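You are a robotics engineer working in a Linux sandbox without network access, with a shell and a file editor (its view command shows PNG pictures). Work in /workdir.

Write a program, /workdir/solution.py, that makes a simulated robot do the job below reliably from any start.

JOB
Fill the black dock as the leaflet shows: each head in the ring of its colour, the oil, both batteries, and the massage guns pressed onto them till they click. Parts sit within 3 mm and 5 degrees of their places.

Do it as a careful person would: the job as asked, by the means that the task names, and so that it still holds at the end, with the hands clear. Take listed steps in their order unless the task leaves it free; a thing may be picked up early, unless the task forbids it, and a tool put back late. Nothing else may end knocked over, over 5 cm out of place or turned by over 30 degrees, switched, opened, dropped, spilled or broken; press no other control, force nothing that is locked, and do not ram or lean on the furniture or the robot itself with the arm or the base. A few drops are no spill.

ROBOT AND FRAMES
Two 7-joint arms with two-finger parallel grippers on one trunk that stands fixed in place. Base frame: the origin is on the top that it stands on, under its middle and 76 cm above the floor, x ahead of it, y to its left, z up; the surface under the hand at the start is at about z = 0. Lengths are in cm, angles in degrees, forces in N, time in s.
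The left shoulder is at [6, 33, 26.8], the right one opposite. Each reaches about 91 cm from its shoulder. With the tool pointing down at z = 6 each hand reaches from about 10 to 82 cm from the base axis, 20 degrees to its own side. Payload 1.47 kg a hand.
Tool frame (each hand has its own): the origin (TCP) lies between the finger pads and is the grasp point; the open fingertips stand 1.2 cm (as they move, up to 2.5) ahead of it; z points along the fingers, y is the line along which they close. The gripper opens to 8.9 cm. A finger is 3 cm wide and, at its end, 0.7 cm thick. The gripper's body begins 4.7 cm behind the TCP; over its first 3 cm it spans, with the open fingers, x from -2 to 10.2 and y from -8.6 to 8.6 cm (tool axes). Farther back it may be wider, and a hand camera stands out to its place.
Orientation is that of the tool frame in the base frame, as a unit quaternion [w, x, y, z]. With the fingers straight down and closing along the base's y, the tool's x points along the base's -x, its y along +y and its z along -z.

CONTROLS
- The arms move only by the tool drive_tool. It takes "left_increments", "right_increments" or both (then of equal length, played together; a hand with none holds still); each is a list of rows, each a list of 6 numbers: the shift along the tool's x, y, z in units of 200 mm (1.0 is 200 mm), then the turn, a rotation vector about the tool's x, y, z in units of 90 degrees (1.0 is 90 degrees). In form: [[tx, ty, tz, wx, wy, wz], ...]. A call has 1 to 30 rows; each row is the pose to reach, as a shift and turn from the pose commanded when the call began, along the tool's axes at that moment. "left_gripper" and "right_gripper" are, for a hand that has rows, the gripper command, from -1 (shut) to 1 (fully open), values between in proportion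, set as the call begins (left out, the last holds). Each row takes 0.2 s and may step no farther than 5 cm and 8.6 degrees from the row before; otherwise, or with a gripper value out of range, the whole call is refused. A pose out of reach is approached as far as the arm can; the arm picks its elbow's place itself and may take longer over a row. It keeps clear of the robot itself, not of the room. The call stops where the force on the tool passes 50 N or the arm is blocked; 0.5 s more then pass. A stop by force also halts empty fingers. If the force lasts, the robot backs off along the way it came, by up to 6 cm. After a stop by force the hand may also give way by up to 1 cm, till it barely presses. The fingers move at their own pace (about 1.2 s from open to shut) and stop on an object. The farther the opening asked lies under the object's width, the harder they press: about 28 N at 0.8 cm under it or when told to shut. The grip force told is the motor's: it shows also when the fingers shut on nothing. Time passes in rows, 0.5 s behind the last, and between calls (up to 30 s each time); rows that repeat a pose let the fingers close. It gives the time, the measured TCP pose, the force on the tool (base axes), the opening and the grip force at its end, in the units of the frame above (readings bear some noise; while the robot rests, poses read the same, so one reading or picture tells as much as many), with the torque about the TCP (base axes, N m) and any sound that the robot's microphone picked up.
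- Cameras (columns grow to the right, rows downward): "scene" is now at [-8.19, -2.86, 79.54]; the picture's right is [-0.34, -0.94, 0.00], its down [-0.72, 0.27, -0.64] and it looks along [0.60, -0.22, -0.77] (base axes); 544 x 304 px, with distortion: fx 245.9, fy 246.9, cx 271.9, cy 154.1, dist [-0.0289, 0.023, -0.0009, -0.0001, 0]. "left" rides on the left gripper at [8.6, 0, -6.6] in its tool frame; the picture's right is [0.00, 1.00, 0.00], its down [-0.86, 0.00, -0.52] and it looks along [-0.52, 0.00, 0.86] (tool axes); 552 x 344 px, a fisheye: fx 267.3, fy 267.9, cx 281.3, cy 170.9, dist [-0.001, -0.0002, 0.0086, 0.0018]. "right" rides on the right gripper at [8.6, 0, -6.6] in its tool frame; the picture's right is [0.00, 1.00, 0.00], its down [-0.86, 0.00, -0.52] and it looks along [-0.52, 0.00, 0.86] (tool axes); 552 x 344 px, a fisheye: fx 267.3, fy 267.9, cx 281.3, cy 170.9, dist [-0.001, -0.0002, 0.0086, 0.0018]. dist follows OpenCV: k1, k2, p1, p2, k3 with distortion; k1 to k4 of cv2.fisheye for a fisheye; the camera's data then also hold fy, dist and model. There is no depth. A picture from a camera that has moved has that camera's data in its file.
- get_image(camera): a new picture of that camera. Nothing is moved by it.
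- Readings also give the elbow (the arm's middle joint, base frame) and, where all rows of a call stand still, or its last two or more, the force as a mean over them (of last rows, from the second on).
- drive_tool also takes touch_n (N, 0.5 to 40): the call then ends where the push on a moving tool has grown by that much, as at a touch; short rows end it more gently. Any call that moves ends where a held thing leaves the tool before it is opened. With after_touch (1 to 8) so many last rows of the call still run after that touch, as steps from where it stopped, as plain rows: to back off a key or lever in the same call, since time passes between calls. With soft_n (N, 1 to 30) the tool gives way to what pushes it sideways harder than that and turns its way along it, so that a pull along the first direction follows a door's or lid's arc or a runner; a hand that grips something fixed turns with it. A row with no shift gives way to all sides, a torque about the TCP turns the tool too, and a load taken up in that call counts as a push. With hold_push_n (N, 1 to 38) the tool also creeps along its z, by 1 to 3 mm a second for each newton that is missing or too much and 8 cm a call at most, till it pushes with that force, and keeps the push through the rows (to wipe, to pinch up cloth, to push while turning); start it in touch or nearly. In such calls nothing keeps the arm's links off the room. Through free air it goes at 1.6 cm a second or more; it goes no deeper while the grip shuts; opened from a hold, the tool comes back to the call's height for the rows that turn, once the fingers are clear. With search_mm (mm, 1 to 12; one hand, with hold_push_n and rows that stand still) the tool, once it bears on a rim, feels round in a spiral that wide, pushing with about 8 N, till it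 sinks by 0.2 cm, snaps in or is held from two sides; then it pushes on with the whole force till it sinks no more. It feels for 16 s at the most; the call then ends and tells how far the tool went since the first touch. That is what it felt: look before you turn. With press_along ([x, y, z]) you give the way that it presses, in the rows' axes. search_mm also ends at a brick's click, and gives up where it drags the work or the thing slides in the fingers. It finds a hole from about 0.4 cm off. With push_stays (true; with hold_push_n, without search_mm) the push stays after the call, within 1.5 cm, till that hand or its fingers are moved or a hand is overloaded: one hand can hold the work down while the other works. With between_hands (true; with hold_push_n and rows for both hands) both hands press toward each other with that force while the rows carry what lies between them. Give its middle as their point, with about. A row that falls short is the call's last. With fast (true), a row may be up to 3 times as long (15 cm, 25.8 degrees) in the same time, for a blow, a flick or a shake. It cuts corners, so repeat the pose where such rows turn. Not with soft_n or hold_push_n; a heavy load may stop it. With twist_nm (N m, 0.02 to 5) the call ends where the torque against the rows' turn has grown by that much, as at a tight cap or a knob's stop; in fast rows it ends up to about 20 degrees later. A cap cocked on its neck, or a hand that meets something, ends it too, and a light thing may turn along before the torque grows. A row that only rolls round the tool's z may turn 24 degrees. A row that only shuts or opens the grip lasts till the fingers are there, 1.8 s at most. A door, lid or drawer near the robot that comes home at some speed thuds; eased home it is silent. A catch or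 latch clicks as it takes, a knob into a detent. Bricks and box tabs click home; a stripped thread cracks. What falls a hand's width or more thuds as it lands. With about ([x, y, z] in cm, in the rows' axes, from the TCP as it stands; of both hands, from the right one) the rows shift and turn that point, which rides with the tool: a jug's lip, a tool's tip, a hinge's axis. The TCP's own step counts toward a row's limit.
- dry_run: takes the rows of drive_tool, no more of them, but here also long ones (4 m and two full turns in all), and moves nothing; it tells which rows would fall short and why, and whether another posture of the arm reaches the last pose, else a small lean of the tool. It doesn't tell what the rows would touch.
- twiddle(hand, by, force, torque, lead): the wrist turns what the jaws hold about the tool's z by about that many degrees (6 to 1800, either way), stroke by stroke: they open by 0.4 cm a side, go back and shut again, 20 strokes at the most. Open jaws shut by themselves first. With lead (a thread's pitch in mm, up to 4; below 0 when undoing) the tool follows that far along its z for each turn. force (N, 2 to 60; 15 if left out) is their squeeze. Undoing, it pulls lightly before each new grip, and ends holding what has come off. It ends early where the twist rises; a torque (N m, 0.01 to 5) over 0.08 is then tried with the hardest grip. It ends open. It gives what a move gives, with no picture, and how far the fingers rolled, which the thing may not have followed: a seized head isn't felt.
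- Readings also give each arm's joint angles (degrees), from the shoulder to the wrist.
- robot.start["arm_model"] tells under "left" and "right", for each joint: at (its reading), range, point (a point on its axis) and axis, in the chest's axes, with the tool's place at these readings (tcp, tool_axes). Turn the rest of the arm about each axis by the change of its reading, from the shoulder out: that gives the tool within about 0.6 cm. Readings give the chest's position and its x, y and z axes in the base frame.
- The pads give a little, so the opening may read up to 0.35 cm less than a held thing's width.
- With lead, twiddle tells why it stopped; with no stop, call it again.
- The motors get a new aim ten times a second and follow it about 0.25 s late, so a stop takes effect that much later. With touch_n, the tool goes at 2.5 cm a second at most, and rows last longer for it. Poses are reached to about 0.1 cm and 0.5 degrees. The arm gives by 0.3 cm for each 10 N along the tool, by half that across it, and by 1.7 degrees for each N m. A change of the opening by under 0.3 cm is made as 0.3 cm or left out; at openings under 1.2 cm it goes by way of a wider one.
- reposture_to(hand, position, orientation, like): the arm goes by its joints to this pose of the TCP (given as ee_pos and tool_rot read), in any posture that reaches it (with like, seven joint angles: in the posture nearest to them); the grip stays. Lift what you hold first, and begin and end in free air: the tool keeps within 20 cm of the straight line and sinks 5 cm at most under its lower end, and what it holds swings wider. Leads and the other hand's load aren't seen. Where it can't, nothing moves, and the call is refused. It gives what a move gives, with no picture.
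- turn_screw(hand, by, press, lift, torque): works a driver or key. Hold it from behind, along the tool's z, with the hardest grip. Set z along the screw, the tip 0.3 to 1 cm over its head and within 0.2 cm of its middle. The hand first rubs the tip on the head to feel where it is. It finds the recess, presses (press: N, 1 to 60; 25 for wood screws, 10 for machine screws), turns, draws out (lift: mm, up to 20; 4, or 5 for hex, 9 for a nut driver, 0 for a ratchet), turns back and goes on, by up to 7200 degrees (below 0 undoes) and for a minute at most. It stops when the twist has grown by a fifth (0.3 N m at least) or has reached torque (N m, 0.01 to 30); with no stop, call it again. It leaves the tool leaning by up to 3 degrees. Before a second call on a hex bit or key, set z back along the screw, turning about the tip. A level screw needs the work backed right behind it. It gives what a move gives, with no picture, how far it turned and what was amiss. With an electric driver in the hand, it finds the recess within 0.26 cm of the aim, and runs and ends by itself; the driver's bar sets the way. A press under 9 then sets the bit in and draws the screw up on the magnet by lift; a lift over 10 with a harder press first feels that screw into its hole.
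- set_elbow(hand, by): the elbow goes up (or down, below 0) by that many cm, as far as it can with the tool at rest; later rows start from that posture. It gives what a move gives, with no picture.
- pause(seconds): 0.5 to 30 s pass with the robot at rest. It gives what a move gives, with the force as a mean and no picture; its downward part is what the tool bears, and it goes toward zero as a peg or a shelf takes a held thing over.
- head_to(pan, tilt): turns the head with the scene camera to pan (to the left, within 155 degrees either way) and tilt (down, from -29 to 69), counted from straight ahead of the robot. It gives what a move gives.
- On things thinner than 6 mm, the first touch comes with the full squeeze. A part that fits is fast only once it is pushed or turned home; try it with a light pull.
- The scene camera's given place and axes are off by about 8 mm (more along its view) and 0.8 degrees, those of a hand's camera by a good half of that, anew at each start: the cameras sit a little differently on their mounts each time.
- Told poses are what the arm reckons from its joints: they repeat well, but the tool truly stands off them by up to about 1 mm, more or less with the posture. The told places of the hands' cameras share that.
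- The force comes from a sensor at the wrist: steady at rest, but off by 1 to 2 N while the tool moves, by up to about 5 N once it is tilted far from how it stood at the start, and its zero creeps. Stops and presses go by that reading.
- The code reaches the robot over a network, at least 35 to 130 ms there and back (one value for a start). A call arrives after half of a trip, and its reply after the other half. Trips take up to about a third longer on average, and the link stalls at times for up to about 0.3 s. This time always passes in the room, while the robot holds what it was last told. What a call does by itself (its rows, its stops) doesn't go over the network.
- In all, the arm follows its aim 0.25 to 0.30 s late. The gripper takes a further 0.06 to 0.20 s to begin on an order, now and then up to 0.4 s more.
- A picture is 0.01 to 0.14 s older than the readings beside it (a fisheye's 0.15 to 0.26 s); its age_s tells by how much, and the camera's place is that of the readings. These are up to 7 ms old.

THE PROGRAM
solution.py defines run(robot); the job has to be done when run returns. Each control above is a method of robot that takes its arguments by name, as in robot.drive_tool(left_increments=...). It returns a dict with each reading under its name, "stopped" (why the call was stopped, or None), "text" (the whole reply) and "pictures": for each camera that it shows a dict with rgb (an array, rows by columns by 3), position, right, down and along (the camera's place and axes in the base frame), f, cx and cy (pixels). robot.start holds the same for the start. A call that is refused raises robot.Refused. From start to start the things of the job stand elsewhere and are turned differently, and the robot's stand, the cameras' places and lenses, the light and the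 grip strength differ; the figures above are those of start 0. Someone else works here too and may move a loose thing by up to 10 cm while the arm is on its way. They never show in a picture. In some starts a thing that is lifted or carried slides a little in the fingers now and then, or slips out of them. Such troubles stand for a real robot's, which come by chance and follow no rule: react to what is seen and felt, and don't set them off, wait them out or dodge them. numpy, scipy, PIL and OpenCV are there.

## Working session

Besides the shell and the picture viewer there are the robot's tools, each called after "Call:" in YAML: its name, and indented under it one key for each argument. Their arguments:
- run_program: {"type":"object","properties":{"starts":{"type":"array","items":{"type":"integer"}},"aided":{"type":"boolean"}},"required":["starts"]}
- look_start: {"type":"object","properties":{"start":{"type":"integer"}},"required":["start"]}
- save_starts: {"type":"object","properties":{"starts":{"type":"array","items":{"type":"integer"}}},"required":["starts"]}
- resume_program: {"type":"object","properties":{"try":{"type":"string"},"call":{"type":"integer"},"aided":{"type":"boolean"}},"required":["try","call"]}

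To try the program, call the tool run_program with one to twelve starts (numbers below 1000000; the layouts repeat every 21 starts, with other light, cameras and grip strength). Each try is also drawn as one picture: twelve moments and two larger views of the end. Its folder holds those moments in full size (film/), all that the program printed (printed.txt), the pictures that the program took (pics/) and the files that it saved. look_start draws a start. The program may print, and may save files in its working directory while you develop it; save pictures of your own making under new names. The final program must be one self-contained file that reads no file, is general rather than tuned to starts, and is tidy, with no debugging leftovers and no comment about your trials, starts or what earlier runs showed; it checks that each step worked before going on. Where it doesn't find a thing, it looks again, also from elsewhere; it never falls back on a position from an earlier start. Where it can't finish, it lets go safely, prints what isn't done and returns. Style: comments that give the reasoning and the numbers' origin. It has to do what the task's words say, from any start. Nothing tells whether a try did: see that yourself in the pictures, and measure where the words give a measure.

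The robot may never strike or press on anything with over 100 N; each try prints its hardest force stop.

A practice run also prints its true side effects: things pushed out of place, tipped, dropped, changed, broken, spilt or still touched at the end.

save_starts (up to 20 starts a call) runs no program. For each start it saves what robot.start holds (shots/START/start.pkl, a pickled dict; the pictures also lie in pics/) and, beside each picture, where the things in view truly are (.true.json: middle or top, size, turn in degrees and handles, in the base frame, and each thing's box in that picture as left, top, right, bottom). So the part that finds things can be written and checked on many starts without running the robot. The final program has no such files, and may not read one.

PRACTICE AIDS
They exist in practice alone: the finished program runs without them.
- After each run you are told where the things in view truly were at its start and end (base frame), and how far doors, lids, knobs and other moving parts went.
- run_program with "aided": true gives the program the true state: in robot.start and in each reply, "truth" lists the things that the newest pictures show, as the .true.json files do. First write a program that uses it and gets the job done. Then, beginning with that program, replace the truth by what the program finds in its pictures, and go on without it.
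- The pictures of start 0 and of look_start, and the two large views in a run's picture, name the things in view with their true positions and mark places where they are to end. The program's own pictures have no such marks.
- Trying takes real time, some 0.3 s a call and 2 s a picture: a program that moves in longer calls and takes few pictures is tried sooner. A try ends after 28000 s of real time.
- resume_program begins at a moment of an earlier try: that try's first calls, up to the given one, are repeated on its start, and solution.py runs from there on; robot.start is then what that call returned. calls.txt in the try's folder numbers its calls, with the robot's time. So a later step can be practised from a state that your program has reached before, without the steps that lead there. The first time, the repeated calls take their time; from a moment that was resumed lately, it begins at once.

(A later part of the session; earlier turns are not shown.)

```bash
cd /workdir; sed -n 1000,1500p solution.py
```

```text
            trust = slopes.T * weights / (1 + ((offsets - slopes @ change) / width) ** 2)
            change = np.linalg.solve(trust @ slopes + stiffness,
                                     trust @ offsets - stiffness @ errors)
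        for belief, step in zip(beliefs, change.reshape(-1, 6)):
            pivot = pose(apply(belief.thing.pose, belief.pivot))
            belief.thing.move_to(pivot @ nudge(step) @ inverse(pivot) @ belief.thing.pose)
        if calibrate:
            calibrate.mount = calibrate.mount @ nudge(change[-6:])


# Things that are really there score 0.5 to 0.9, mistaken ones seldom over 0.4.
LIKELY, CERTAIN = 0.4, 0.55


def judge(thing, views, scene, share=0.4):
    """How well the pictures bear a thing out (0 to 1), and how many show that share of it."""
    points, normals, colours = thing.shape.marks
    points, normals = apply(thing.pose, points), normals @ thing.pose[:3, :3].T
    matches, hits, witnesses = [], [], 0
    for view in views:
        facing = np.sum(normals * unit(view.eye - points), 1) > 0.3
        labels = view.labels_at(points)
        depth = view.cast(points, view.scene_for(thing, scene))[0]
        seen = facing & (labels > 0) & (depth > np.linalg.norm(points - view.eye, axis=1) - 0.1)
        witnesses += seen.sum() > share * facing.sum()
        matches += [MATCH[colour][label] for colour, label in zip(colours[seen], labels[seen])]
        rim, outward, inside = view.outline(thing, scene)
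        if len(rim):
            offset, strength, scale = view.edges(rim, outward, inside, 3)
            beyond = np.array(LABELS)[view.labels_at(rim + 4 * outward / scale[:, None])]
            goes_on = (beyond == inside) & np.isin(beyond, list(HUES))
            hits += list((abs(offset) < 0.7 + 0.04 * scale) & (strength > 0.07) & ~goes_on)
    if not matches or not hits:
        return 0, 0
    return np.mean(matches) * np.mean(hits), witnesses


def colour_scores(shape, poses, views, every=1):
    """For many poses at once: do the shape's colours show, and does its key colour end with it?"""
    points, normals, colours = (values[::every] for values in shape.marks)
    halo, halo_normals = (values[::every] for values in shape.halo)
    axes, origins = poses[:, :3, :3].transpose(0, 2, 1), poses[:, None, :3, 3]
    match = np.array([MATCH[colour] for colour in colours]) ** 3     # favours the plain cases
    gain, seen, spill, rims = np.zeros((4, len(poses)))
    for view in views:
        sight = np.einsum('hij,hj->hi', axes, unit(view.eye - apply_all(poses, shape.centre)))
        facing, labels = np.maximum(sight @ normals.T, 0), view.labels_at(points @ axes + origins)
        gain += (facing * match[np.arange(len(points)), labels]).sum(1)
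        seen += (facing * np.where(labels > 0, 1, 0.3)).sum(1)
        labels = view.labels_at(halo @ axes + origins)
        rim = (abs(sight @ halo_normals.T + 0.15) < 0.5) & (labels > 0)
        spill += (rim & (MATCH[shape.key][labels] == 1)).sum(1)
        rims += rim.sum(1)
    return gain / (seen + 1e-6) * (1 - spill / (rims + 1))


def polish(belief, views, spreads=(0.3, 0.2, 0.12, 0.07)):
    """Moves a thing to where its colours match best, in ever smaller shares of its leeway."""
    thing, draw = belief.thing, np.random.default_rng(0)
    for spread in spreads:
        pivot = pose(apply(thing.pose, belief.pivot))
        steps = np.linalg.solve(belief.weights, draw.normal(0, spread, (6, 60))).T
        poses = pivot @ nudge(np.vstack([np.zeros(6), steps])) @ inverse(pivot) @ thing.pose
        thing.move_to(poses[colour_scores(thing.shape, poses, views).argmax()])
    return thing.pose


def guesses(shape, rest, views, scene):
    """Poses in which the shape, lying so, would put its key colour on pixels of that colour."""
    points, normals, colours = shape.skin
    keyed = (colours == shape.key) & ((normals @ rest[:3, :3].T)[:, 2] > 0.2)
    anchor = apply(rest, (points[keyed] if keyed.any() else points).mean(0))
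    height = anchor[2] - apply(rest, shape.corners)[:, 2].min()
    found, draw = [], np.random.default_rng(0)
    for view in views:
        rays = view.rays(np.argwhere(MATCH[shape.key][view.labels] == 1)[:, ::-1])
        rays = rays[rays[:, 2] < -0.3]
        spots = view.eye + rays * (height - view.eye[2]) / rays[:, 2:]
        # Scattering closes the gaps that glare and other colours leave.
        spots[:, :2] += draw.normal(0, 0.1 * shape.radius, (len(spots), 2))
        spots = thinned(spots[on_table(spots)], 2 * shape.spacing)
        floors = floor_under(spots, scene)
        found.append(spots + (spots - view.eye) * (floors / (height - view.eye[2]))[:, None])
    spots = thinned(np.vstack(found), 2 * shape.spacing)
    yaws = shape.yaws or range(0, (shape.period if abs(rest[2, 2]) > 0.99 else 360) or 1, 15)
    poses = np.array([turn(Z, yaw) @ pose(-anchor) @ rest for yaw in yaws])
    poses = np.repeat(poses[None], len(spots), 0)
    poses[..., :3, 3] += spots[:, None]
    return poses.reshape(-1, 4, 4)


def likeliest(shape, poses, views, count, least):
    """The few poses, well apart from each other, that the colours speak for most."""
    if len(poses) > 2000:
        rough = np.hstack([colour_scores(shape, batch, views, every=5)
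                           for batch in np.array_split(poses, len(poses) // 2000)])
        poses = poses[np.argsort(-rough)[:2000]]
    scores, centres = colour_scores(shape, poses, views), apply_all(poses, shape.centre)
    found = []
    while len(found) < count and scores.max(initial=0) > least:
        best = scores.argmax()
        found.append(poses[best])
        # The product of two turns' matrices is over 2.4 where they differ by under 45 degrees.
        alike = np.einsum('hij,ij->h', poses[:, :3, :3], poses[best, :3, :3]) > 2.4
        scores[alike & (np.linalg.norm(centres - centres[best], axis=1) < 0.3 * shape.radius)] = 0
    return found


def calibrate_roughly(arm, views, dock, leeway):
    """Shifts a camera's mount so that its views, each by itself, see the dock in one place."""
    rows, shifts = [np.diag(0.1 / np.array([leeway, leeway, 1, 1, 1]))], [np.zeros(5)]
    for view in views:
        seen = Thing('dock', dock.pose)
        polish(sliding(seen), [view], (0.4, 0.2, 0.1))
        fit([sliding(seen, rise=1)], [view], [], (8, 6, 4, 3, 2))
        score, witnesses = judge(seen, [view], [])
        if witnesses and score > LIKELY:
            rows.append(np.c_[np.eye(3, 2), -view.camera[:3, :3]])
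            shifts.append(seen.centre - dock.centre)
    x, y, *mount = np.linalg.lstsq(np.vstack(rows), np.hstack(shifts), rcond=None)[0]
    dock.move_to(shifted(dock.pose, (x, y, 0)))
    arm.mount = arm.mount @ pose(mount)


def measure_hold(view, scene):
    """Fits the load anew. Tells whether it could be made out.

    One view tells its turn and its distance worse than the grip keeps them: as a rule it stays
    put or sinks straight down. So a swing about the pads, and then a slide aside, is believed
    only where it explains the picture clearly better; far better for a head, which is too light
    to swing by itself and whose shaded flank hardly shows over the dock.
    """
    arm, part, closing = view.arm, view.arm.load, view.tool[:3, 1]
    level = unit(np.cross(closing, Z))
    axes = np.c_[level, closing, np.cross(level, closing)]
    between_pads = apply(inverse(arm.hold), Z)
    unsure = 0.9 * LIKELY       # the hand shades its load, which lowers a white one's score
    doubt = 0.3 if part.kind in RINGS else 0.1
    best, where = unsure, view.tool @ arm.hold
    for aside, swing, handicap in ((0.03, 0.05, 0), (0.03, 0.05, 0.03), (0.1, 15, doubt),
                                   (1, 0.05, doubt + 0.02), (0.3, 70, doubt + 0.05)):
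        part.pose = view.tool @ arm.hold
        roll = min(swing / 2, 2)
        belief = Belief(part, (aside, 0.08, 1), (roll, swing, roll), axes, between_pads)
        if handicap:
            polish(belief, [view], (0.8, 0.8, 0.5, 0.3, 0.2, 0.1, 0.05))
        fit([belief], [view], scene)
        score = judge(part, [view], scene)[0] - handicap
        if score > best:
            best, where = score, part.pose
    part.pose = view.blockers[1].pose = where
    arm.hold = inverse(view.tool) @ where
    return best > unsure


# ---------------------------------------------------------------------------------------------
# What is where.
# ---------------------------------------------------------------------------------------------

FURNISHINGS = ('dock', 'leaflet', 'tray')
CELL = 2                # the table is mapped in squares of this size
CELLS = np.stack(np.meshgrid(np.arange(14, 71, CELL), np.arange(-96, 61, CELL), 0.0), -1)[:, :, 0]
CLUTTER_HEIGHT = 17     # the tallest other thing on the table is a storage box of 16 cm


def as_it_rests(thing, rise=1e-3):
    return tumbled(thing) if thing.lies else sliding(thing, rise)


def misfit(part, place):
    """How far a part is from a place, in cm at its middle and in degrees; like turns are alike."""
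    relative, period = inverse(place) @ part.pose, part.shape.period
    twist = abs(wrap(heading(relative[:3, 0]), period)) if period else 0
    return np.linalg.norm(part.centre - apply(place, part.shape.centre)), max(part.tilt, twist)


class World:
    def __init__(self):
        # In the order of the search: the oil's white cap would pass for the cushion, and a
        # battery's teal for a gun's band. Trays show best once what stands in them is known.
        self.everything = [Thing(kind, np.eye(4)) for kind in (
            'dock', 'leaflet', 'oil', 'battery', 'battery', 'gun', 'gun', 'ball', 'flat', 'bullet',
            'fork', 'wedge', 'cushion', 'tray', 'tray')]
        self.dock, self.leaflet = self.everything[:2]
        self.things = []                    # those whose place is known
        self.hunches = []                   # spots where a lost thing may have been seen
        self.cluttered = np.zeros((0, 3))   # the cells that other things take up

    @property
    def lost(self):
        return [thing for thing in self.everything if thing not in self.things]

    @property
    def loose_parts(self):
        return [thing for thing in self.things
                if thing.kind not in FURNISHINGS and thing not in self.dock.riders]

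    @property
    def clutter(self):
        """Points of all else that is in the way, but for where a known thing has come to be."""
        cells = self.cluttered
        if len(cells):
            cells = cells[self.footprints.query(cells)[0] > 6]
        # A leaflet that has not been made out may be any of them.
        heights = np.where((cells[:, :1] > TABLE[0][0]) & (self.leaflet in self.lost),
                           self.leaflet.shape.height, CLUTTER_HEIGHT)
        return np.vstack([cells + Z * heights * share for share in np.linspace(0.05, 1, 11)])

    @property
    def footprints(self):
        points = np.vstack([thing.points[::4] for thing in self.things] + [np.zeros(3)])
        return cKDTree(points * (1, 1, 0))

    def place(self, index):
        return self.dock.pose @ PLACES[index][1]

    def occupant(self, index):
        return next((part for part in self.dock.riders if part.kind == PLACES[index][0]
                     and misfit(part, self.place(index))[0] < 2), None)

    def add(self, thing, docked=False):
        self.things = self.things + [thing] + thing.riders
        if docked:
            self.dock.riders = self.dock.riders + [thing]
        # A gun hides its battery, but could not sit at that height without it.
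        if docked and thing.kind == 'gun':
            for battery in self.lost:
                if battery.kind == 'battery' and not self.battery_under(thing):
                    battery.pose = shifted(thing.pose, -Z * BATTERY_SHOULDER)
                    self.add(battery, docked)

    def battery_under(self, gun):
        return next((part for part in self.dock.riders if part.kind == 'battery'
                     and gap(part.pose, gun.pose)[0] < BATTERY_SHOULDER + 1), None)

    def seated(self, part, witnesses=2):
        """Is it in a place of its own, within the job's 0.3 cm and 5 degrees, as far as shows?

        A single view is unsure along its line of sight, and only tells a part that sits on a rim.
        A head may turn as it is let go, which shows to within 1.5 degrees. That margin is kept as
        long as no gun stands in the way of taking it out again.
        """
        most_shift, most_angle = (0.4, 5) if witnesses > 1 else (1, 10)
        if part.kind in RINGS and all(rider.kind != 'gun' for rider in self.dock.riders):
            most_angle = 3.5
        misfits = [misfit(part, self.dock.pose @ place)
                   for kind, place in PLACES if kind == part.kind]
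        return self.dock in self.things and any(shift < most_shift and angle < most_angle
                                                for shift, angle in misfits)

    def lose(self, thing):
        self.things = [other for other in self.things if other not in [thing] + thing.riders]
        self.dock.riders = [rider for rider in self.dock.riders if rider is not thing]

    def possible(self, thing):
        """Does the thing keep out of the table and of the others?"""
        points = apply(thing.pose, thing.shape.marks[0])
        floors = floor_under(points, self.things)
        if thing.kind in FURNISHINGS:
            return abs(thing.pose[2, 3]) < 1.5 and np.mean(floors > 0) < 0.05
        return (points[:, 2] - np.minimum(floors, HOLE_FLOOR)).min() > -0.5 and all(
            np.mean(other.distance(points) < -0.1) < 0.1
            for other in self.things if other.kind not in FURNISHINGS)

    def ground(self):
        """Sets things exactly on what they rest on, which pins them in a single view."""
        for thing in sorted(self.things, key=lambda thing: thing.kind not in FURNISHINGS):
            corners, part = apply(thing.pose, thing.shape.corners), thing.kind not in FURNISHINGS
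            rise = (floor_under(corners, self.things * part) - corners[:, 2]).max()
            if not part or abs(rise) < 0.6:
                thing.move_to(shifted(thing.pose, Z * rise))

    def candidates(self, thing, rests, views, unexplained):
        """Fits the thing at its likeliest poses. Yields those that can be, with their scores."""
        shape, part = thing.shape, thing.kind not in FURNISHINGS
        first_round = rests[0] is shape.rests[0]
        poses = np.vstack([guesses(shape, rest, unexplained, self.things * part) for rest in rests])
        if part and first_round and self.dock in self.things:
            poses = np.vstack([poses, [self.place(index) for index in range(len(PLACES))]])
        # What a standing thing stands on may not be known yet, so it may rise by a tray's floor.
        starts = [polish(as_it_rests(Thing(thing.kind, start), 0.4), unexplained)
                  for start in likeliest(shape, poses, unexplained, 12, 0.12)]
        starts = likeliest(shape, np.reshape(starts, (-1, 4, 4)), unexplained, 5, 0.3)
        # It may also still be where it was last seen, with too much of it hidden for its colours.
        for start in [thing.pose] * first_round + starts:
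            thing.move_to(start)
            scene = self.things + thing.riders
            fit([as_it_rests(thing, 0.4)], views, scene, (10, 6, 4, 3, 2))
            score, witnesses = judge(thing, views, scene, 0.2 if thing.riders else 0.4)
            if witnesses >= min(2, len(views)) and self.possible(thing):
                yield score, thing.pose

    def search(self, views, target, things):
        """Looks for lost things in views of a target. Far from it, the proof must be stronger."""
        floors = ('slate', 'tray')      # these stay in the picture, as parts may lie on them
        off_parts = [view.without(view.blockers + self.things, floors) for view in views]
        for thing in things:
            if thing in self.things + self.dock.riders:     # those are found with the dock
                continue
            unexplained = off_parts
            if thing.kind in FURNISHINGS:
                unexplained = [view.without(self.things) for view in off_parts]
            last_seen, last_centre, score, best = thing.pose, thing.centre, 0, None
            for rests in (thing.shape.rests[:1], thing.shape.rests[1:]):
                if rests and score < CERTAIN + 0.1:
                    fits = self.candidates(thing, rests, views, unexplained)
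                    score, best = max([(score, best), *fits], key=lambda fitted: fitted[0])
            if score > LIKELY:
                thing.move_to(best)
                if score > CERTAIN or np.linalg.norm((thing.centre - target)[:2]) < 18:
                    thing.false_alarms += np.linalg.norm(thing.centre - last_centre) < 0.5
                    self.add(thing, self.seated(thing))
                    off_parts = [view.without([thing] + thing.riders, floors) for view in off_parts]
                    continue
                self.hunches.append(thing.centre)
            thing.move_to(last_seen)
        self.ground()

    def check(self, views, target):
        """Fits anew what stands round a target, and tells whether all of it is still there."""
        known = self.things
        hidden = [self.battery_under(part) for part in self.dock.riders if part.kind == 'gun']
        for thing in known:
            if (thing not in self.things or thing in hidden + [self.leaflet]
                    or np.linalg.norm((thing.centre - target)[:2]) > 18):
                continue
            before, docked = thing.pose, thing in self.dock.riders
            if docked:
                belief = Belief(thing, (0.1, 0.1, 0.1), (0.3, 0.3, 3))
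            else:
                leeway = 0.3 if thing.lies else 1e-3
                belief = Belief(thing, (0.5, 0.5, leeway), (12 * leeway, 12 * leeway, 5))
            fit([belief], views, self.things)
            score, witnesses = judge(thing, views, self.things)
            wrong = (score < (CERTAIN if docked and witnesses > 1 else LIKELY)
                     or (docked and not self.seated(thing, witnesses)))
            if docked or wrong or not witnesses:
                thing.move_to(before)
            # One view no longer counts against a thing that has been doubted twice for nothing.
            if wrong and witnesses > (thing.false_alarms > 1):
                self.lose(thing)
            elif witnesses > 1 and thing in self.loose_parts and self.seated(thing):
                self.lose(thing)
                self.add(thing, docked=True)
        self.ground()
        return all(thing in self.things for thing in known)

    def aim(self, view):
        """Fits the dock to a view from over a hole, and tells whether it is still there.

        Just a corner of it may show, but that is the one that matters, and the camera's errors
        are then the same for the hole as for the load.
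        """
        belief = Belief(self.dock, (0.1, 0.1, 1e-3), (1e-3, 1e-3, 0.3))
        fit([belief], [view], self.things, (4, 3, 2))
        if judge(self.dock, [view], self.things)[0] < LIKELY and self.dock.false_alarms < 2:
            self.lose(self.dock)
        return self.dock in self.things

    def map_clutter(self, views):
        """Takes all of the table for cluttered that is neither seen bare nor by a known thing."""
        cells = CELLS.reshape(-1, 3)
        bare, seen = np.zeros((2, len(cells)))
        for view in views:
            labels = view.without(view.blockers + self.things).labels_at(cells)
            bare += labels == LABELS.index('wood')
            seen += labels > 0
        cluttered = (bare <= 0.5 * seen) & (self.footprints.query(cells)[0] > 3)
        # Specks are shadows or glare.
        cluttered = cv2.morphologyEx(cluttered.reshape(CELLS.shape[:2]).astype(np.uint8),
                                     cv2.MORPH_OPEN, np.ones((3, 3), np.uint8))
        self.cluttered = CELLS[cluttered > 0]


# ---------------------------------------------------------------------------------------------
# Planning: how to hold a part so that it can be both taken and put down.
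# ---------------------------------------------------------------------------------------------

# Where the pads may meet a part: the height on it, the direction in which they close (0: along
# its y, 90: along its x, None: any) and its width there. The lower grip on a gun, by its handle,
# serves to stand up one that lies; that by the stem, to turn a head that stands on its crown.
STEM = (1.2, None, 1.4)
CONTACTS = {'cushion': [(4.8, None, 3.4), STEM], 'flat': [(4.4, None, 3.8), STEM],
            'wedge': [(5.8, 90, 4.2)], 'fork': [(5.7, 90, 4.35)], 'bullet': [(3.9, None, 2.4)],
            'ball': [(4.8, None, 4.15)], 'oil': [(6.3, None, 3.4)],
            'battery': [(4.4, 0, 4.0), (4.4, 90, 3.4)],
            'gun': [(BARREL_HEIGHT, 90, 5.0), (3.4, 0, 3.9)]}
# Where that point lies on the pads: how far from the fingertips, how far off their middle line,
# and the cost of it. A deep grip leaves a part room to slide; only a pad's corner can reach a
# small part that lies flat.
PAD_SPOTS = [(2.6, 0, 0), (1.9, 0, 10), (1.2, 0, 30), (0.7, 0, 80),
             (0.8, 0.8, 120), (0.8, -0.8, 120), (0.45, 1, 170), (0.45, -1, 170)]
SLACK = 1.4         # the fingers open this much wider than the part
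STANDOFF = 7.0      # the empty hand comes and goes along its fingers, from this far back
LIFT = 4.0          # a held part rises clear of holes and pegs, which are 2 cm deep
MOST_LEAN = 62      # a hand that leans farther comes too near the table
# A lying gun is taken from above and so goes onto its battery with the hand level.
DOCK_LEANS = {'standing': 47, 'lying': 100}
EASY = 140          # a plan that costs more has a shallow grip, a narrow gap or a steep lean


@functools.lru_cache(None)
def grips(kind):
    """Ways to hold a part: cost, the tool's pose in the part's frame, the width held.

    A gun may roll about its barrel. That shows only by its handle, which the barrel hides unless
    the hand leans so that its camera is lower.
    """
    return [(cost + 40 * (height == BARREL_HEIGHT and lean >= 0) + EASY * (height == STEM[0]),
             pose(Z * height) @ turn(Z, yaw) @ turn(Y, lean) @ DOWN
             @ pose((aside, 0, depth - fingertip(width))), width)
            for height, closing, width in CONTACTS[kind]
            for yaw in (range(0, 360, 15) if closing is None else (closing, closing + 180))
            for lean in range(-135, 136, 15) for depth, aside, cost in PAD_SPOTS]


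def lean_of(tool):
    return angle_between(tool[:3, 2], -Z)


class Station:
    """The hand at a part where it takes it or puts it down, with its ways there and back."""

    def __init__(self, part, where, hold, width, taking):
        self.part, self.where, self.hold, self.width, self.taking = part, where, hold, width, taking
        self.tool = where @ inverse(hold)
        self.opening = min(width + SLACK, FULL_OPENING)

    @property
    def empty_way(self):
        return [self.tool @ pose(-Z * back) for back in np.linspace(0, STANDOFF, 6)]

    @property
    def loaded_way(self):
        return [shifted(self.tool, Z * up) for up in np.linspace(0, LIFT, 3)]

    @property
    def load(self):
        return apply(self.hold, self.part.shape.skin[0])

    def clearance(self, room):
        """The least gap on these ways between things and the hand, or the part that is put down."""
        part = Thing(self.part.kind, self.where)
        sweeps = [(p, gripper_points(self.opening)) for p in self.empty_way]
        sweeps += [(p, gripper_points(self.width)) for p in self.loaded_way]
        if not self.taking:     # all but the part's foot, which goes into a hole
            points = part.points
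            sweeps.append((np.eye(4), points[points[:, 2] > points[:, 2].min() + 2.9]))
        least = np.inf
        for p, points in sweeps:
            if len(points) and least > 0:   # coming down by feel, the hand may all but touch ground
                least = min(least, room.clearance(apply(p, points) + 0.1 * Z))
        # The open hand must also fit round the part itself; one that holds it has shown that.
        if self.taking and least > 0:
            least *= part.distance(apply(self.tool, gripper_points(self.opening))).min() > 0.25
        return max(least, 0)

    def crowding(self, room):
        """A cost for narrow gaps. It is endless for one within the error of seeing."""
        clearance = self.clearance(room.others)
        return narrowness(clearance) if clearance > 0.12 else np.inf

    def route(self, arm, room, start=None):
        """The route here and away again, or None."""
        if self.taking:
            onward = self.empty_way[::-1] + self.loaded_way
            return arm.route(onward, room.whole, self.opening, None, start)
        onward = self.loaded_way[::-1] + self.empty_way
        return arm.route(onward, room.others, self.width, self.load, start)


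Rooms = collections.namedtuple('Rooms', 'whole others')     # with and without the part at hand
# Poses for a part, each with a cost, and how far the hand may lean there.
Goals = collections.namedtuple('Goals', 'poses costs most_lean')


def cheapest(bounds, work_out, most_cost):
    """Yields (cost, station) by rising cost, given a lower bound for each cost.

    work_out gives the true pair for an index. That takes time, so it is put off till it matters.
    """
    queue = [(bound, i, None) for i, bound in enumerate(bounds) if bound < most_cost]
    heapq.heapify(queue)
    while queue:
        cost, i, station = heapq.heappop(queue)
        if station:
            yield cost, station
        else:
            cost, station = work_out(i)
            if cost < most_cost:
                heapq.heappush(queue, (cost, i, station))


def goal_costs(arm, hold, goals):
    tools = np.reshape(goals.poses, (-1, 4, 4)) @ inverse(hold)
    return np.where(-tools[:, 2, 2] > np.cos(np.radians(goals.most_lean)),
                    goals.costs + arm.strain(tools), np.inf)


def put_stations(arm, part, hold, width, goals, room):
    costs = goal_costs(arm, hold, goals)
```

```bash
cd /workdir; sed -n 1500,2035p solution.py
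```

```text
    costs = goal_costs(arm, hold, goals)

    def work_out(i):
        station = Station(part, goals.poses[i], hold, width, taking=False)
        return costs[i] + station.crowding(room), station

    return cheapest(costs, work_out, np.inf)


def way_to_put(arm, part, hold, width, goals, room, start=None):
    """The station at which to put a held part at one of the goals, and the route there."""
    stations = itertools.islice(put_stations(arm, part, hold, width, goals, room), 12)
    return best_route(stations, lambda station: station.route(arm, room, start))


def way_to_take(arm, part, goals, room, failed, most_cost):
    """The station at which to take a part so that it can be put at one of the goals, and the route.

    failed: tool poses at which taking has gone wrong.
    """
    options = []
    for cost, grip, width in grips(part.kind):
        tool = part.pose @ grip
        if (lean_of(tool) < MOST_LEAN and abs(tool[2, 1]) < 0.45
                and not any(np.less(gap(tool, bad), (0.5, 10)).all() for bad in failed)):
            options.append((cost + arm.strain(tool)[0], inverse(grip), width))

    def work_out(i):
        cost, hold, width = options[i]
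        station = Station(part, part.pose, hold, width, taking=True)
        cost += station.crowding(room)
        if cost < most_cost:
            cost += next(put_stations(arm, part, hold, width, goals, room), [np.inf])[0]
        return cost, station

    def route_to(station):
        route = station.route(arm, room)
        put = route and way_to_put(arm, part, station.hold, station.width, goals, room, route.end)
        return put and route._replace(cost=route.cost + put[1].cost)

    bounds = [cost + goal_costs(arm, hold, goals).min(initial=np.inf) for cost, hold, _ in options]
    stations = itertools.islice(cheapest(bounds, work_out, most_cost), 60)
    return best_route(stations, route_to, most_cost)


def turns_of(where, period):
    """A pose, and its turns about the upright by which the part is as well placed."""
    return [pose(where[:3, 3]) @ turn(Z, yaw) @ pose(axes=where[:3, :3])
            for yaw in range(0, 360, period or 15)]


def free_spots(part, rests, dock, room, wanted):
    """Goals on the bare table, with room round them and the dock near, but off the wanted parts.

    They lie within easy reach of the right arm, as only that one gets to all of the dock.
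    """
    shape, shoulder = part.shape, SHOULDERS['right']
    cells = CELLS[::2, ::2].reshape(-1, 3)
    reach = np.linalg.norm((cells - shoulder)[:, :2], axis=1)
    cells = cells[(reach > 38) & (reach < 60) & (cells[:, 0] > 30) & (cells[:, 1] < 16)]
    space = np.min([room.others.tree.query(cells + Z * height)[0] for height in (1, 8, 15)], axis=0)
    to_part, to_dock, *to_wanted = (np.linalg.norm((cells - thing.centre)[:, :2], axis=1)
                                    for thing in [part, dock] + wanted)
    # The spot where the part is now has been found wanting.
    cost = (np.interp(to_part, (4, 8, 108), (60, 0, 50)) + to_dock / 2
            + 6 * np.maximum(11 - space, 0)
            + sum(15 * np.maximum(19 - distance, 0) for distance in to_wanted))
    poses, costs = [], []
    for rest, i in itertools.product(rests, [i for i in np.argsort(cost) if space[i] > 4][:8]):
        foot = apply(rest, shape.centre) * (1, 1, 0) + Z * apply(rest, shape.corners)[:, 2].min()
        for spot in turns_of(pose(cells[i]), 30):
            goal = spot @ pose(-foot) @ rest
            # To stand up a part that lies, the hand leans toward its top. The arm does that best
            # across its own direction, and it needs room there.
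            top = goal[:3, 2] * (1, 1, 0)
            hand = cells[i] + np.outer((6, 10, 14), top + Z)
            if abs(top @ unit(cells[i] - shoulder * (1, 1, 0))) < 0.27:
                poses.append(goal)
                costs.append(cost[i] + 30 * max(7 - room.others.tree.query(hand)[0].min(), 0))
    return Goals(poses, costs, MOST_LEAN)


# ---------------------------------------------------------------------------------------------
# The job. Each step is chosen afresh from what is known to be where, so that after any upset
# (a thing moved, a part slipped) the robot only has to look again and carry on.
# ---------------------------------------------------------------------------------------------

CAMERA = np.array([8.6, 0, -6.6])   # a hand's camera in the tool frame
CAMERA_PITCH = 31.1                 # it looks this far inward from the fingers' direction
OVER_ALL_PARTS = 19                 # a gun in the dock reaches up to 17.4 cm
# Views from high up, as target and pitch: they need no knowledge of what stands on the table.
OVERVIEWS = {'dock': [((56, -25, 0), 5), ((56, -5, 0), 0), ((54, -45, 0), 5)],
             'leaflet': [((32, -12, 5), 40), ((34, -25, 5), 32), ((36, 0, 5), 30)]}
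# Three close views cover some 36 cm of the table; these spots cover it all, the middle first.
SEARCH_SPOTS = [(60, -50, 3), (60, 4, 3), (58, -23, 3), (58, -76, 3), (58, 30, 3),
                (40, -48, 3), (40, 16, 3), (42, -16, 3), (36, -76, 3)]
PATIENCE = 30                       # steps spent on one place before it is given up
TOUCH = 4                           # N; twice the error of the force's reading in motion
HARDEST_PRESS = 45                  # N; no push fit needs more, and the arm stops at 50


def viewpoint(target, distance, bearing, pitch, yaw, up=0):
    """The tool pose whose camera looks at a target from that bearing, so far off straight down.

    up: by how many degrees the target is to lie over the picture's middle.
    """
    return (pose(target) @ turn(Z, bearing) @ turn(Y, pitch) @ pose(Z * distance)
            @ turn(Z, yaw - bearing) @ turn(Y, CAMERA_PITCH - up) @ DOWN @ pose(-CAMERA))


class Job:
    def __init__(self, robot):
        readings = dict(robot.start)
        self.right, self.left = Arm(robot, 'right', readings), Arm(robot, 'left', readings)
        self.arm = self.right               # the one at work; the other waits at its home
        self.upsets = (Setback, robot.Refused)
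        self.world = World()
        self.views = []                     # all that were taken in searching
        self.missing = []                   # what a whole search has not turned up
        self.clicked = set()                # the places whose guns were heard to click
        self.steps = collections.Counter()  # spent on each place
        self.misses = 0                     # how often the load has failed to go down or to show
        self.was_lying = False              # whether the load lay when it was taken
        self.set_down = set()               # the parts that have been put somewhere before
        self.failed = []                    # tool poses at which taking has gone wrong
        self.upsets_in_a_row = 0
        self.inspected = False

    # Getting about

    def other(self, arm):
        return self.left if arm is self.right else self.right

    def use(self, arm):
        if arm is not self.arm:
            self.go_home()
            self.arm = arm
        if not arm.calibrated:
            self.calibrate()

    def rooms(self, arm, part=None, without=None):
        points = np.vstack([self.world.clutter, self.other(arm).bulk_at_home])
        things = [thing for thing in self.world.things if thing is not without]
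        others = [thing for thing in things if thing is not part]
        return Rooms(Room(things, points), Room(others, points))

    def go_to_any(self, goals, lowest=0):
        """Goes to the first of the goals at which hand and load are clear and over that height."""
        arm, room = self.arm, self.rooms(self.arm).whole
        arm.raise_elbow()
        load = apply(arm.hold, arm.load.shape.skin[0]) if arm.load else np.zeros((0, 3))
        points = np.vstack([gripper_points(arm.opening), load])
        clear = ((0, goal) for goal in itertools.compress(goals, np.isfinite(arm.strain(goals)))
                 if apply(goal, points)[:, 2].min() > lowest
                 and room.clearance(apply(goal, points)) > 1.5)
        best = best_route(clear, lambda goal: arm.route([goal], room, arm.opening, load),
                          narrowness(0.3))
        if best:
            arm.go(best[1].path)
        return bool(best)

    def go_home(self):
        with contextlib.suppress(*self.upsets):
            self.go_to_any([self.arm.home])
        self.arm.unfold()

    def recover(self):
        """Backs away from whatever the hand is at, and notes whether it still has its load."""
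        arm = self.arm
        arm.call('pause', seconds=1.5)      # emptied fingers take that long to shut
        if arm.slipped or self.upsets_in_a_row > 3:     # a new grip may do where this one fails
            self.let_go()
        if arm.tool[2, 3] < OVER_ALL_PARTS + LIFT:
            away = Z * LIFT if arm.load else -arm.tool[:3, 2] * STANDOFF
            arm.drive(glide(arm.tool, shifted(arm.tool, away)))
        if not arm.load:
            arm.set_fingers(FULL_OPENING)
        if self.upsets_in_a_row > 1:        # the arm may have got into a bad posture
            self.go_home()

    # Looking

    def look(self):
        """A picture, once the arm has come to rest. Measures how a load sits in the fingers."""
        arm = self.arm
        arm.call('pause', seconds=0.5)
        view = View(arm.call('get_image', camera=arm.side)['pictures'][arm.side], arm)
        arm.check_grip()
        if arm.load and not measure_hold(view, self.world.things):
            self.misses += 1
        return view

    def views_of(self, target):
        """Pictures of a spot from both sides and from above; later ones from other directions."""
        outward = heading(target - SHOULDERS[self.arm.side])
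        twist = (0, 20, -20)[len(self.views) // 20 % 3]
        up = 16 if self.arm.load else 0     # a load hides the picture's lower half
        views = []
        for side, pitch in ((-80, 27), (0, 8), (80, 27)):
            # Turning the hand along calibrates best. Far out it must point outward instead, and
            # farther still it must keep to the near side.
            if self.go_to_any([viewpoint(target, distance, outward + twist + side * round_by, pitch,
                                         outward + 180 + side * along, up)
                               for round_by, along in ((1, 1), (1, 0.5), (1, 0), (1.6, 0))
                               for distance in (28, 31, 35, 40)], OVER_ALL_PARTS):
                views.append(self.look())
        self.views += views
        return views

    def glance(self, target):
        """Checks by one picture that all is as believed round a target. Tells whether it is."""
        return self.world.check([self.look()], target)

    def get_bearings(self):
        """Finds the dock, and the leaflet that the arms have to keep clear of."""
        world = self.world
        for thing in (world.dock, world.leaflet):
            for target, pitch in OVERVIEWS[thing.kind]:
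                if thing in world.lost and self.go_to_any([viewpoint(target, 44, 0, pitch, 180)]):
                    self.views.append(self.look())
                    world.search(self.views[-1:], target, [thing])
        if world.dock in world.lost:
            raise Setback('the dock is not to be seen')

    def calibrate(self):
        """Finds from views of the dock how the camera truly sits on the hand."""
        arm, world, dock = self.arm, self.world, self.world.dock
        if dock in world.lost:
            self.get_bearings()
        # The first camera has to place the dock as well; the second finds it placed.
        leeway = 2 if arm is self.right else 0.05
        views = self.views_of(dock.centre)
        calibrate_roughly(arm, views, dock, leeway)
        fit([Belief(dock, (leeway, leeway, 1e-3), (1e-3, 1e-3, 7 * leeway))], views, world.things,
            (6, 4, 3, 2), arm)
        scores = [judge(dock, [view], world.things)[0] for view in views]
        arm.calibrated = min(scores, default=0) > LIKELY
        if not arm.calibrated:
            arm.mount = np.eye(4)
            world.lose(dock)
            self.go_home()
            self.arm = self.right
            raise Setback('the views of the dock disagree')

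    @property
    def lost(self):
        return [thing for thing in self.world.lost
                if thing not in (self.arm.load, self.world.leaflet)]

    def survey(self):
        """Seeks what is lost: where it was last seen or may have been glimpsed, then all over."""
        world, visited = self.world, []
        spots = [thing.centre for thing in self.lost] + SEARCH_SPOTS
        while spots and self.lost:
            spot = np.array([*(world.hunches or spots).pop(0)[:2], 3])
            if on_table(spot[None])[0] and all(np.linalg.norm(spot - seen) > 8 for seen in visited):
                visited.append(spot)
                if not self.arm.load:
                    self.use(self.left if spot[1] > 25 else self.right)
                views = self.views_of(spot)
                # The search comes first, as a thing that is not known may hide one that is.
                if views:
                    world.search(views, spot, self.lost + [world.leaflet])
                    if not world.check(views, spot):
                        world.search(views, spot, self.lost)
        self.missing, world.hunches = self.lost, []
        if not len(world.cluttered):
            world.map_clutter(self.views)

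    def inspect(self):
        """Measures all parts in the dock. Those that sit wrong are taken up again."""
        self.use(self.right)
        self.world.check(self.views_of(self.world.dock.centre), self.world.dock.centre)
        self.inspected = True

    # Handling

    @property
    def undone(self):
        return [index for index, (kind, _) in enumerate(PLACES)
                if not self.world.occupant(index) or (kind == 'gun' and index not in self.clicked)]

    @property
    def open_places(self):
        """Those still to be worked on. A gun needs its battery, which comes two places earlier."""
        undone = self.undone
        return [index for index in undone if self.steps[index] < PATIENCE
                and not (PLACES[index][0] == 'gun' and index - 2 in undone)]

    @property
    def task(self):
        return next(iter(self.open_places), None)

    @property
    def wanted(self):
        """The kind of part that the task needs."""
        return next((PLACES[index][0] for index in self.open_places), None)

    def goals(self, arm, part, how, room):
        if how == 'dock':
            poses = [goal for index in self.open_places
                     if PLACES[index][0] == part.kind and not self.world.occupant(index)
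                     for goal in turns_of(self.world.place(index), part.shape.period)]
            most_lean = DOCK_LEANS['lying' if self.was_lying else 'standing']
            return Goals(poses, [0] * len(poses), most_lean)
        if how == 'stand':
            rests = [np.eye(4)]
        elif how == 'lay':
            rests = [rest @ turn(Z, roll) for rest in part.shape.rests if abs(rest[2, 2]) < 0.5
                     for roll in range(0, 360, part.shape.period or 45)]
        else:
            rests = [pose(axes=(DOWN @ arm.hold)[:3, :3])]
        wanted = [other for other in self.world.loose_parts
                  if other.kind == self.wanted != part.kind]
        return free_spots(part, rests, self.world.dock, room, wanted)

    def ways(self, part):
        """What might be done with a part, the best first.

        A part that cannot go straight to its place is stood on the table to be gripped anew. So
        is one that has missed it twice: it may have rolled between the pads, which does not show.
        If it cannot even be stood up, it is laid down the way in which that is easiest next time.
        """
        may_dock = part.kind == self.wanted and self.misses < 2
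        return ['dock'] * may_dock + ['stand'] + ['lay'] * self.was_lying

    def plan_for(self, part, most_cost, without=None):
        """The arm, station and route by which to take a part; without: were that thing gone."""
        self.was_lying = bool(part.tilt > 20)
        for how, arm in itertools.product(self.ways(part), (self.right, self.left)):
            if how == 'dock' or most_cost > EASY or part not in self.set_down:
                room = self.rooms(arm, part, without)
                goals = self.goals(arm, part, how, room)
                plan = way_to_take(arm, part, goals, room, self.failed, most_cost)
                if plan:
                    return arm, *plan
        return None

    def plans(self, parts):
        """Tries, the easiest first, to take one of these parts or a neighbour that hems it in."""
        first = parts[0]
        yield self.plan_for(first, EASY)
        self.go_home()                      # the arm's posture may be all that is wrong
        yield self.plan_for(first, EASY)
        gaps = {other: first.distance(other.points).min() for other in self.world.loose_parts}
        neighbours = sorted((other for other in gaps if other is not first and gaps[other] < 8),
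                            key=gaps.get)
        for other in neighbours:
            yield self.plan_for(first, EASY, without=other) and self.plan_for(other, EASY)
        for part in parts + neighbours:
            yield self.plan_for(part, np.inf)

    def fetch(self, kind):
        # Of two like parts a lying one goes first, while it still has the choice of places.
        parts = [part for part in self.world.loose_parts if part.kind == kind]
        parts.sort(key=lambda part: abs(part.centre[1] - SHOULDERS['right'][1]) - 10 * part.tilt)
        self.misses = 0
        for arm, station, route in filter(None, self.plans(parts)):
            # A change of arms takes a while, so the plan is then made anew.
            return self.take(station, route.path) if arm is self.arm else self.use(arm)
        self.failed = []
        self.world.lose(parts[0])
        raise Setback(f'no way to take the {kind}')

    def take(self, station, path):
        arm, part, world = self.arm, station.part, self.world
        arm.go(path, station.opening)
        if not self.glance(part.centre):
            return
        # The plan holds if the part is off by no more than the gaps round the hand allow.
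        shift = gap(part.pose, station.where)[0]
        station = Station(part, part.pose, station.hold, station.width, taking=True)
        if shift > max(station.clearance(self.rooms(arm, part).others), 0.35):
            return
        world.lose(part)
        self.failed.append(station.tool)
        arm.move(station.empty_way[-1])
        if arm.feel(station.tool, 1.5 * TOUCH) > 0.4:
            raise Setback(f'the fingers met something short of the {part.kind}')
        arm.set_fingers(0)
        if abs(arm.opening - station.width) > 0.6:
            arm.set_fingers(station.opening)
            raise Setback(f'the fingers missed the {part.kind}')
        self.failed.pop()
        arm.load, arm.hold, arm.width = part, station.hold, arm.opening
        arm.go(glide(arm.tool, station.loaded_way[-1], step=0.5))
        self.look()

    def put(self):
        """Takes the load to the best goal that it can get to; at worst it is left as it hangs."""
        arm, part, world = self.arm, self.arm.load, self.world
        room = self.rooms(arm)
        for how in self.ways(part) + ['leave']:
            goals = self.goals(arm, part, how, room)
            plan = way_to_put(arm, part, arm.hold, arm.width, goals, room)
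            if plan:
                break
        else:
            raise Setback(f'no way to put down the {part.kind}')
        station, route = plan
        in_dock = inverse(world.dock.pose) @ station.where
        arm.go(route.path)
        view, docking = self.look(), how == 'dock'
        if (world.check([view], station.where[:3, 3]) and (not docking or world.aim(view))
                and how in self.ways(part) + ['leave']):
            where = world.dock.pose @ in_dock if docking else station.where
            shift, turned = gap(where @ inverse(arm.hold), station.tool)
            if shift < 0.6 and turned < 5:      # otherwise the plan no longer holds
                self.lower(Station(part, where, arm.hold, arm.width, taking=False), docking)

    def lower(self, station, docking):
        """Lowers the load till it bears, lets go and looks at it."""
        arm, part, world = self.arm, station.part, self.world
        arm.move(station.loaded_way[-1])
        # Slow rows keep the touch light. A part that stops short may only rub, or need a push for
        # its chamfer to guide it. On a hole's rim it stays 1.7 cm or more short, and beside the
        # dock it goes too deep.
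        beyond = shifted(station.tool, -HOLE_FLOOR * Z)
        short = arm.feel(beyond, TOUCH, step=0.15) - HOLE_FLOOR
        if docking and short > 0.4:
            short = arm.feel(beyond, 2 * TOUCH, step=0.15) - HOLE_FLOOR
        if docking and short > 1.2:
            arm.feel_for_hole(1.5 * TOUCH)
        if docking and not -0.5 < arm.tool[2, 3] - station.tool[2, 3] < 0.8:
            self.misses += 1
            world.lose(world.dock)
            raise Setback(f'the {part.kind} did not go into its place')
        arm.set_fingers(station.opening)
        arm.load, part.pose = None, station.where
        if not part.lies:                   # one that is laid down may roll, so it is sought anew
            world.add(part, docking)
        self.set_down.add(part)
        self.inspected = False
        arm.move(arm.tool @ pose(-Z * STANDOFF))
        self.glance(part.centre)

    def press(self, index):
        """Presses a gun home with the shut fingertips; in a grip it would slide first."""
        arm, world = self.arm, self.world

        def over_gun(height, yaw):
            top = world.place(index) @ pose(Z * SHAPES['gun'].height)
            return top @ pose(Z * (fingertip(0) + height)) @ turn(Z, yaw) @ DOWN

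        arm.set_fingers(0)
        # At 0 and 180 degrees the fingertips' long side lies across the barrel.
        for yaw in (0, 180, 30, 210, -30, 150):
            if self.go_to_any([over_gun(4, yaw)]):
                break
        else:
            self.use(self.other(arm))
            raise Setback('no way to press a gun')
        if not self.glance(world.occupant(index).centre):
            return
        arm.move(over_gun(4, yaw))
        unloaded, clicks = arm.reading('wrist_force'), arm.clicks
        if abs(arm.feel(over_gun(-0.6, yaw), TOUCH, step=0.2) - 0.6) > 0.8:
            world.lose(world.occupant(index))
            raise Setback('a gun is not at its height')
        line = arm.tool[:3, 3]
        for _ in range(20):
            force = arm.reading('wrist_force') - unloaded
            if arm.clicks > clicks or force[2] > HARDEST_PRESS - 2:
                break
            # A step of 0.3 cm adds 4 to 10 N. Across the tool the arm gives 0.015 cm for each N;
            # it bends aside under the push, which would drag the dock if it were not undone.
            step = line - arm.tool[:3, 3] + 0.015 * force
            step[2] = -0.03 * min(10, HARDEST_PRESS - force[2])
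            arm.drive([shifted(arm.tool, step)] * 3)
        arm.drive(glide(arm.tool, shifted(arm.tool, Z * 5), step=0.5))
        if arm.clicks > clicks:
            self.clicked.add(index)
        arm.set_fingers(FULL_OPENING)

    def let_go(self):
        """Gives up a load. If the fingers still pinch it, it is first lowered till it bears."""
        arm = self.arm
        if arm.load:
            if arm.opening > 0.5:
                arm.feel(shifted(arm.tool, -arm.tool[2, 3] * Z), TOUCH)
            arm.load.pose, arm.load = arm.tool @ arm.hold, None
            arm.set_fingers(arm.width + SLACK)

    def step(self):
        """Does the next thing that needs doing. Tells whether there was any."""
        task, world = self.task, self.world
        self.steps[task] += 1
        self.arm.raise_elbow()
        if not self.arm.calibrated:
            self.calibrate()
        elif any(thing not in self.missing for thing in self.lost):
            self.survey()
        elif task is not None and world.dock in self.lost:
            self.steps[task] += PATIENCE // 3
            self.missing = []
        elif self.arm.load:
            self.put()
        elif task is None:
            if self.inspected:
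                return False
            self.inspect()
        elif world.occupant(task):
            self.press(task)
        elif any(part.kind == self.wanted for part in world.loose_parts):
            self.fetch(self.wanted)
        else:
            self.steps[task] += PATIENCE // 3
            self.missing = []
        return True

    def work(self):
        self.left.unfold()
        self.right.unfold()
        while self.steps[None] < PATIENCE:
            try:
                if not self.step():
                    break
                self.upsets_in_a_row = 0
            except self.upsets as upset:
                print(f'Looking again: {upset}')
                self.upsets_in_a_row += 1
                with contextlib.suppress(*self.upsets):
                    self.recover()
        with contextlib.suppress(*self.upsets):
            self.let_go()
        self.go_home()


def run(robot):
    job = Job(robot)
    job.work()
    undone = [PLACES[index][0] for index in job.undone]
    if undone:
        print('Not done: ' + ', '.join(undone))
    else:
        print('The dock is filled and both guns have clicked.')
```

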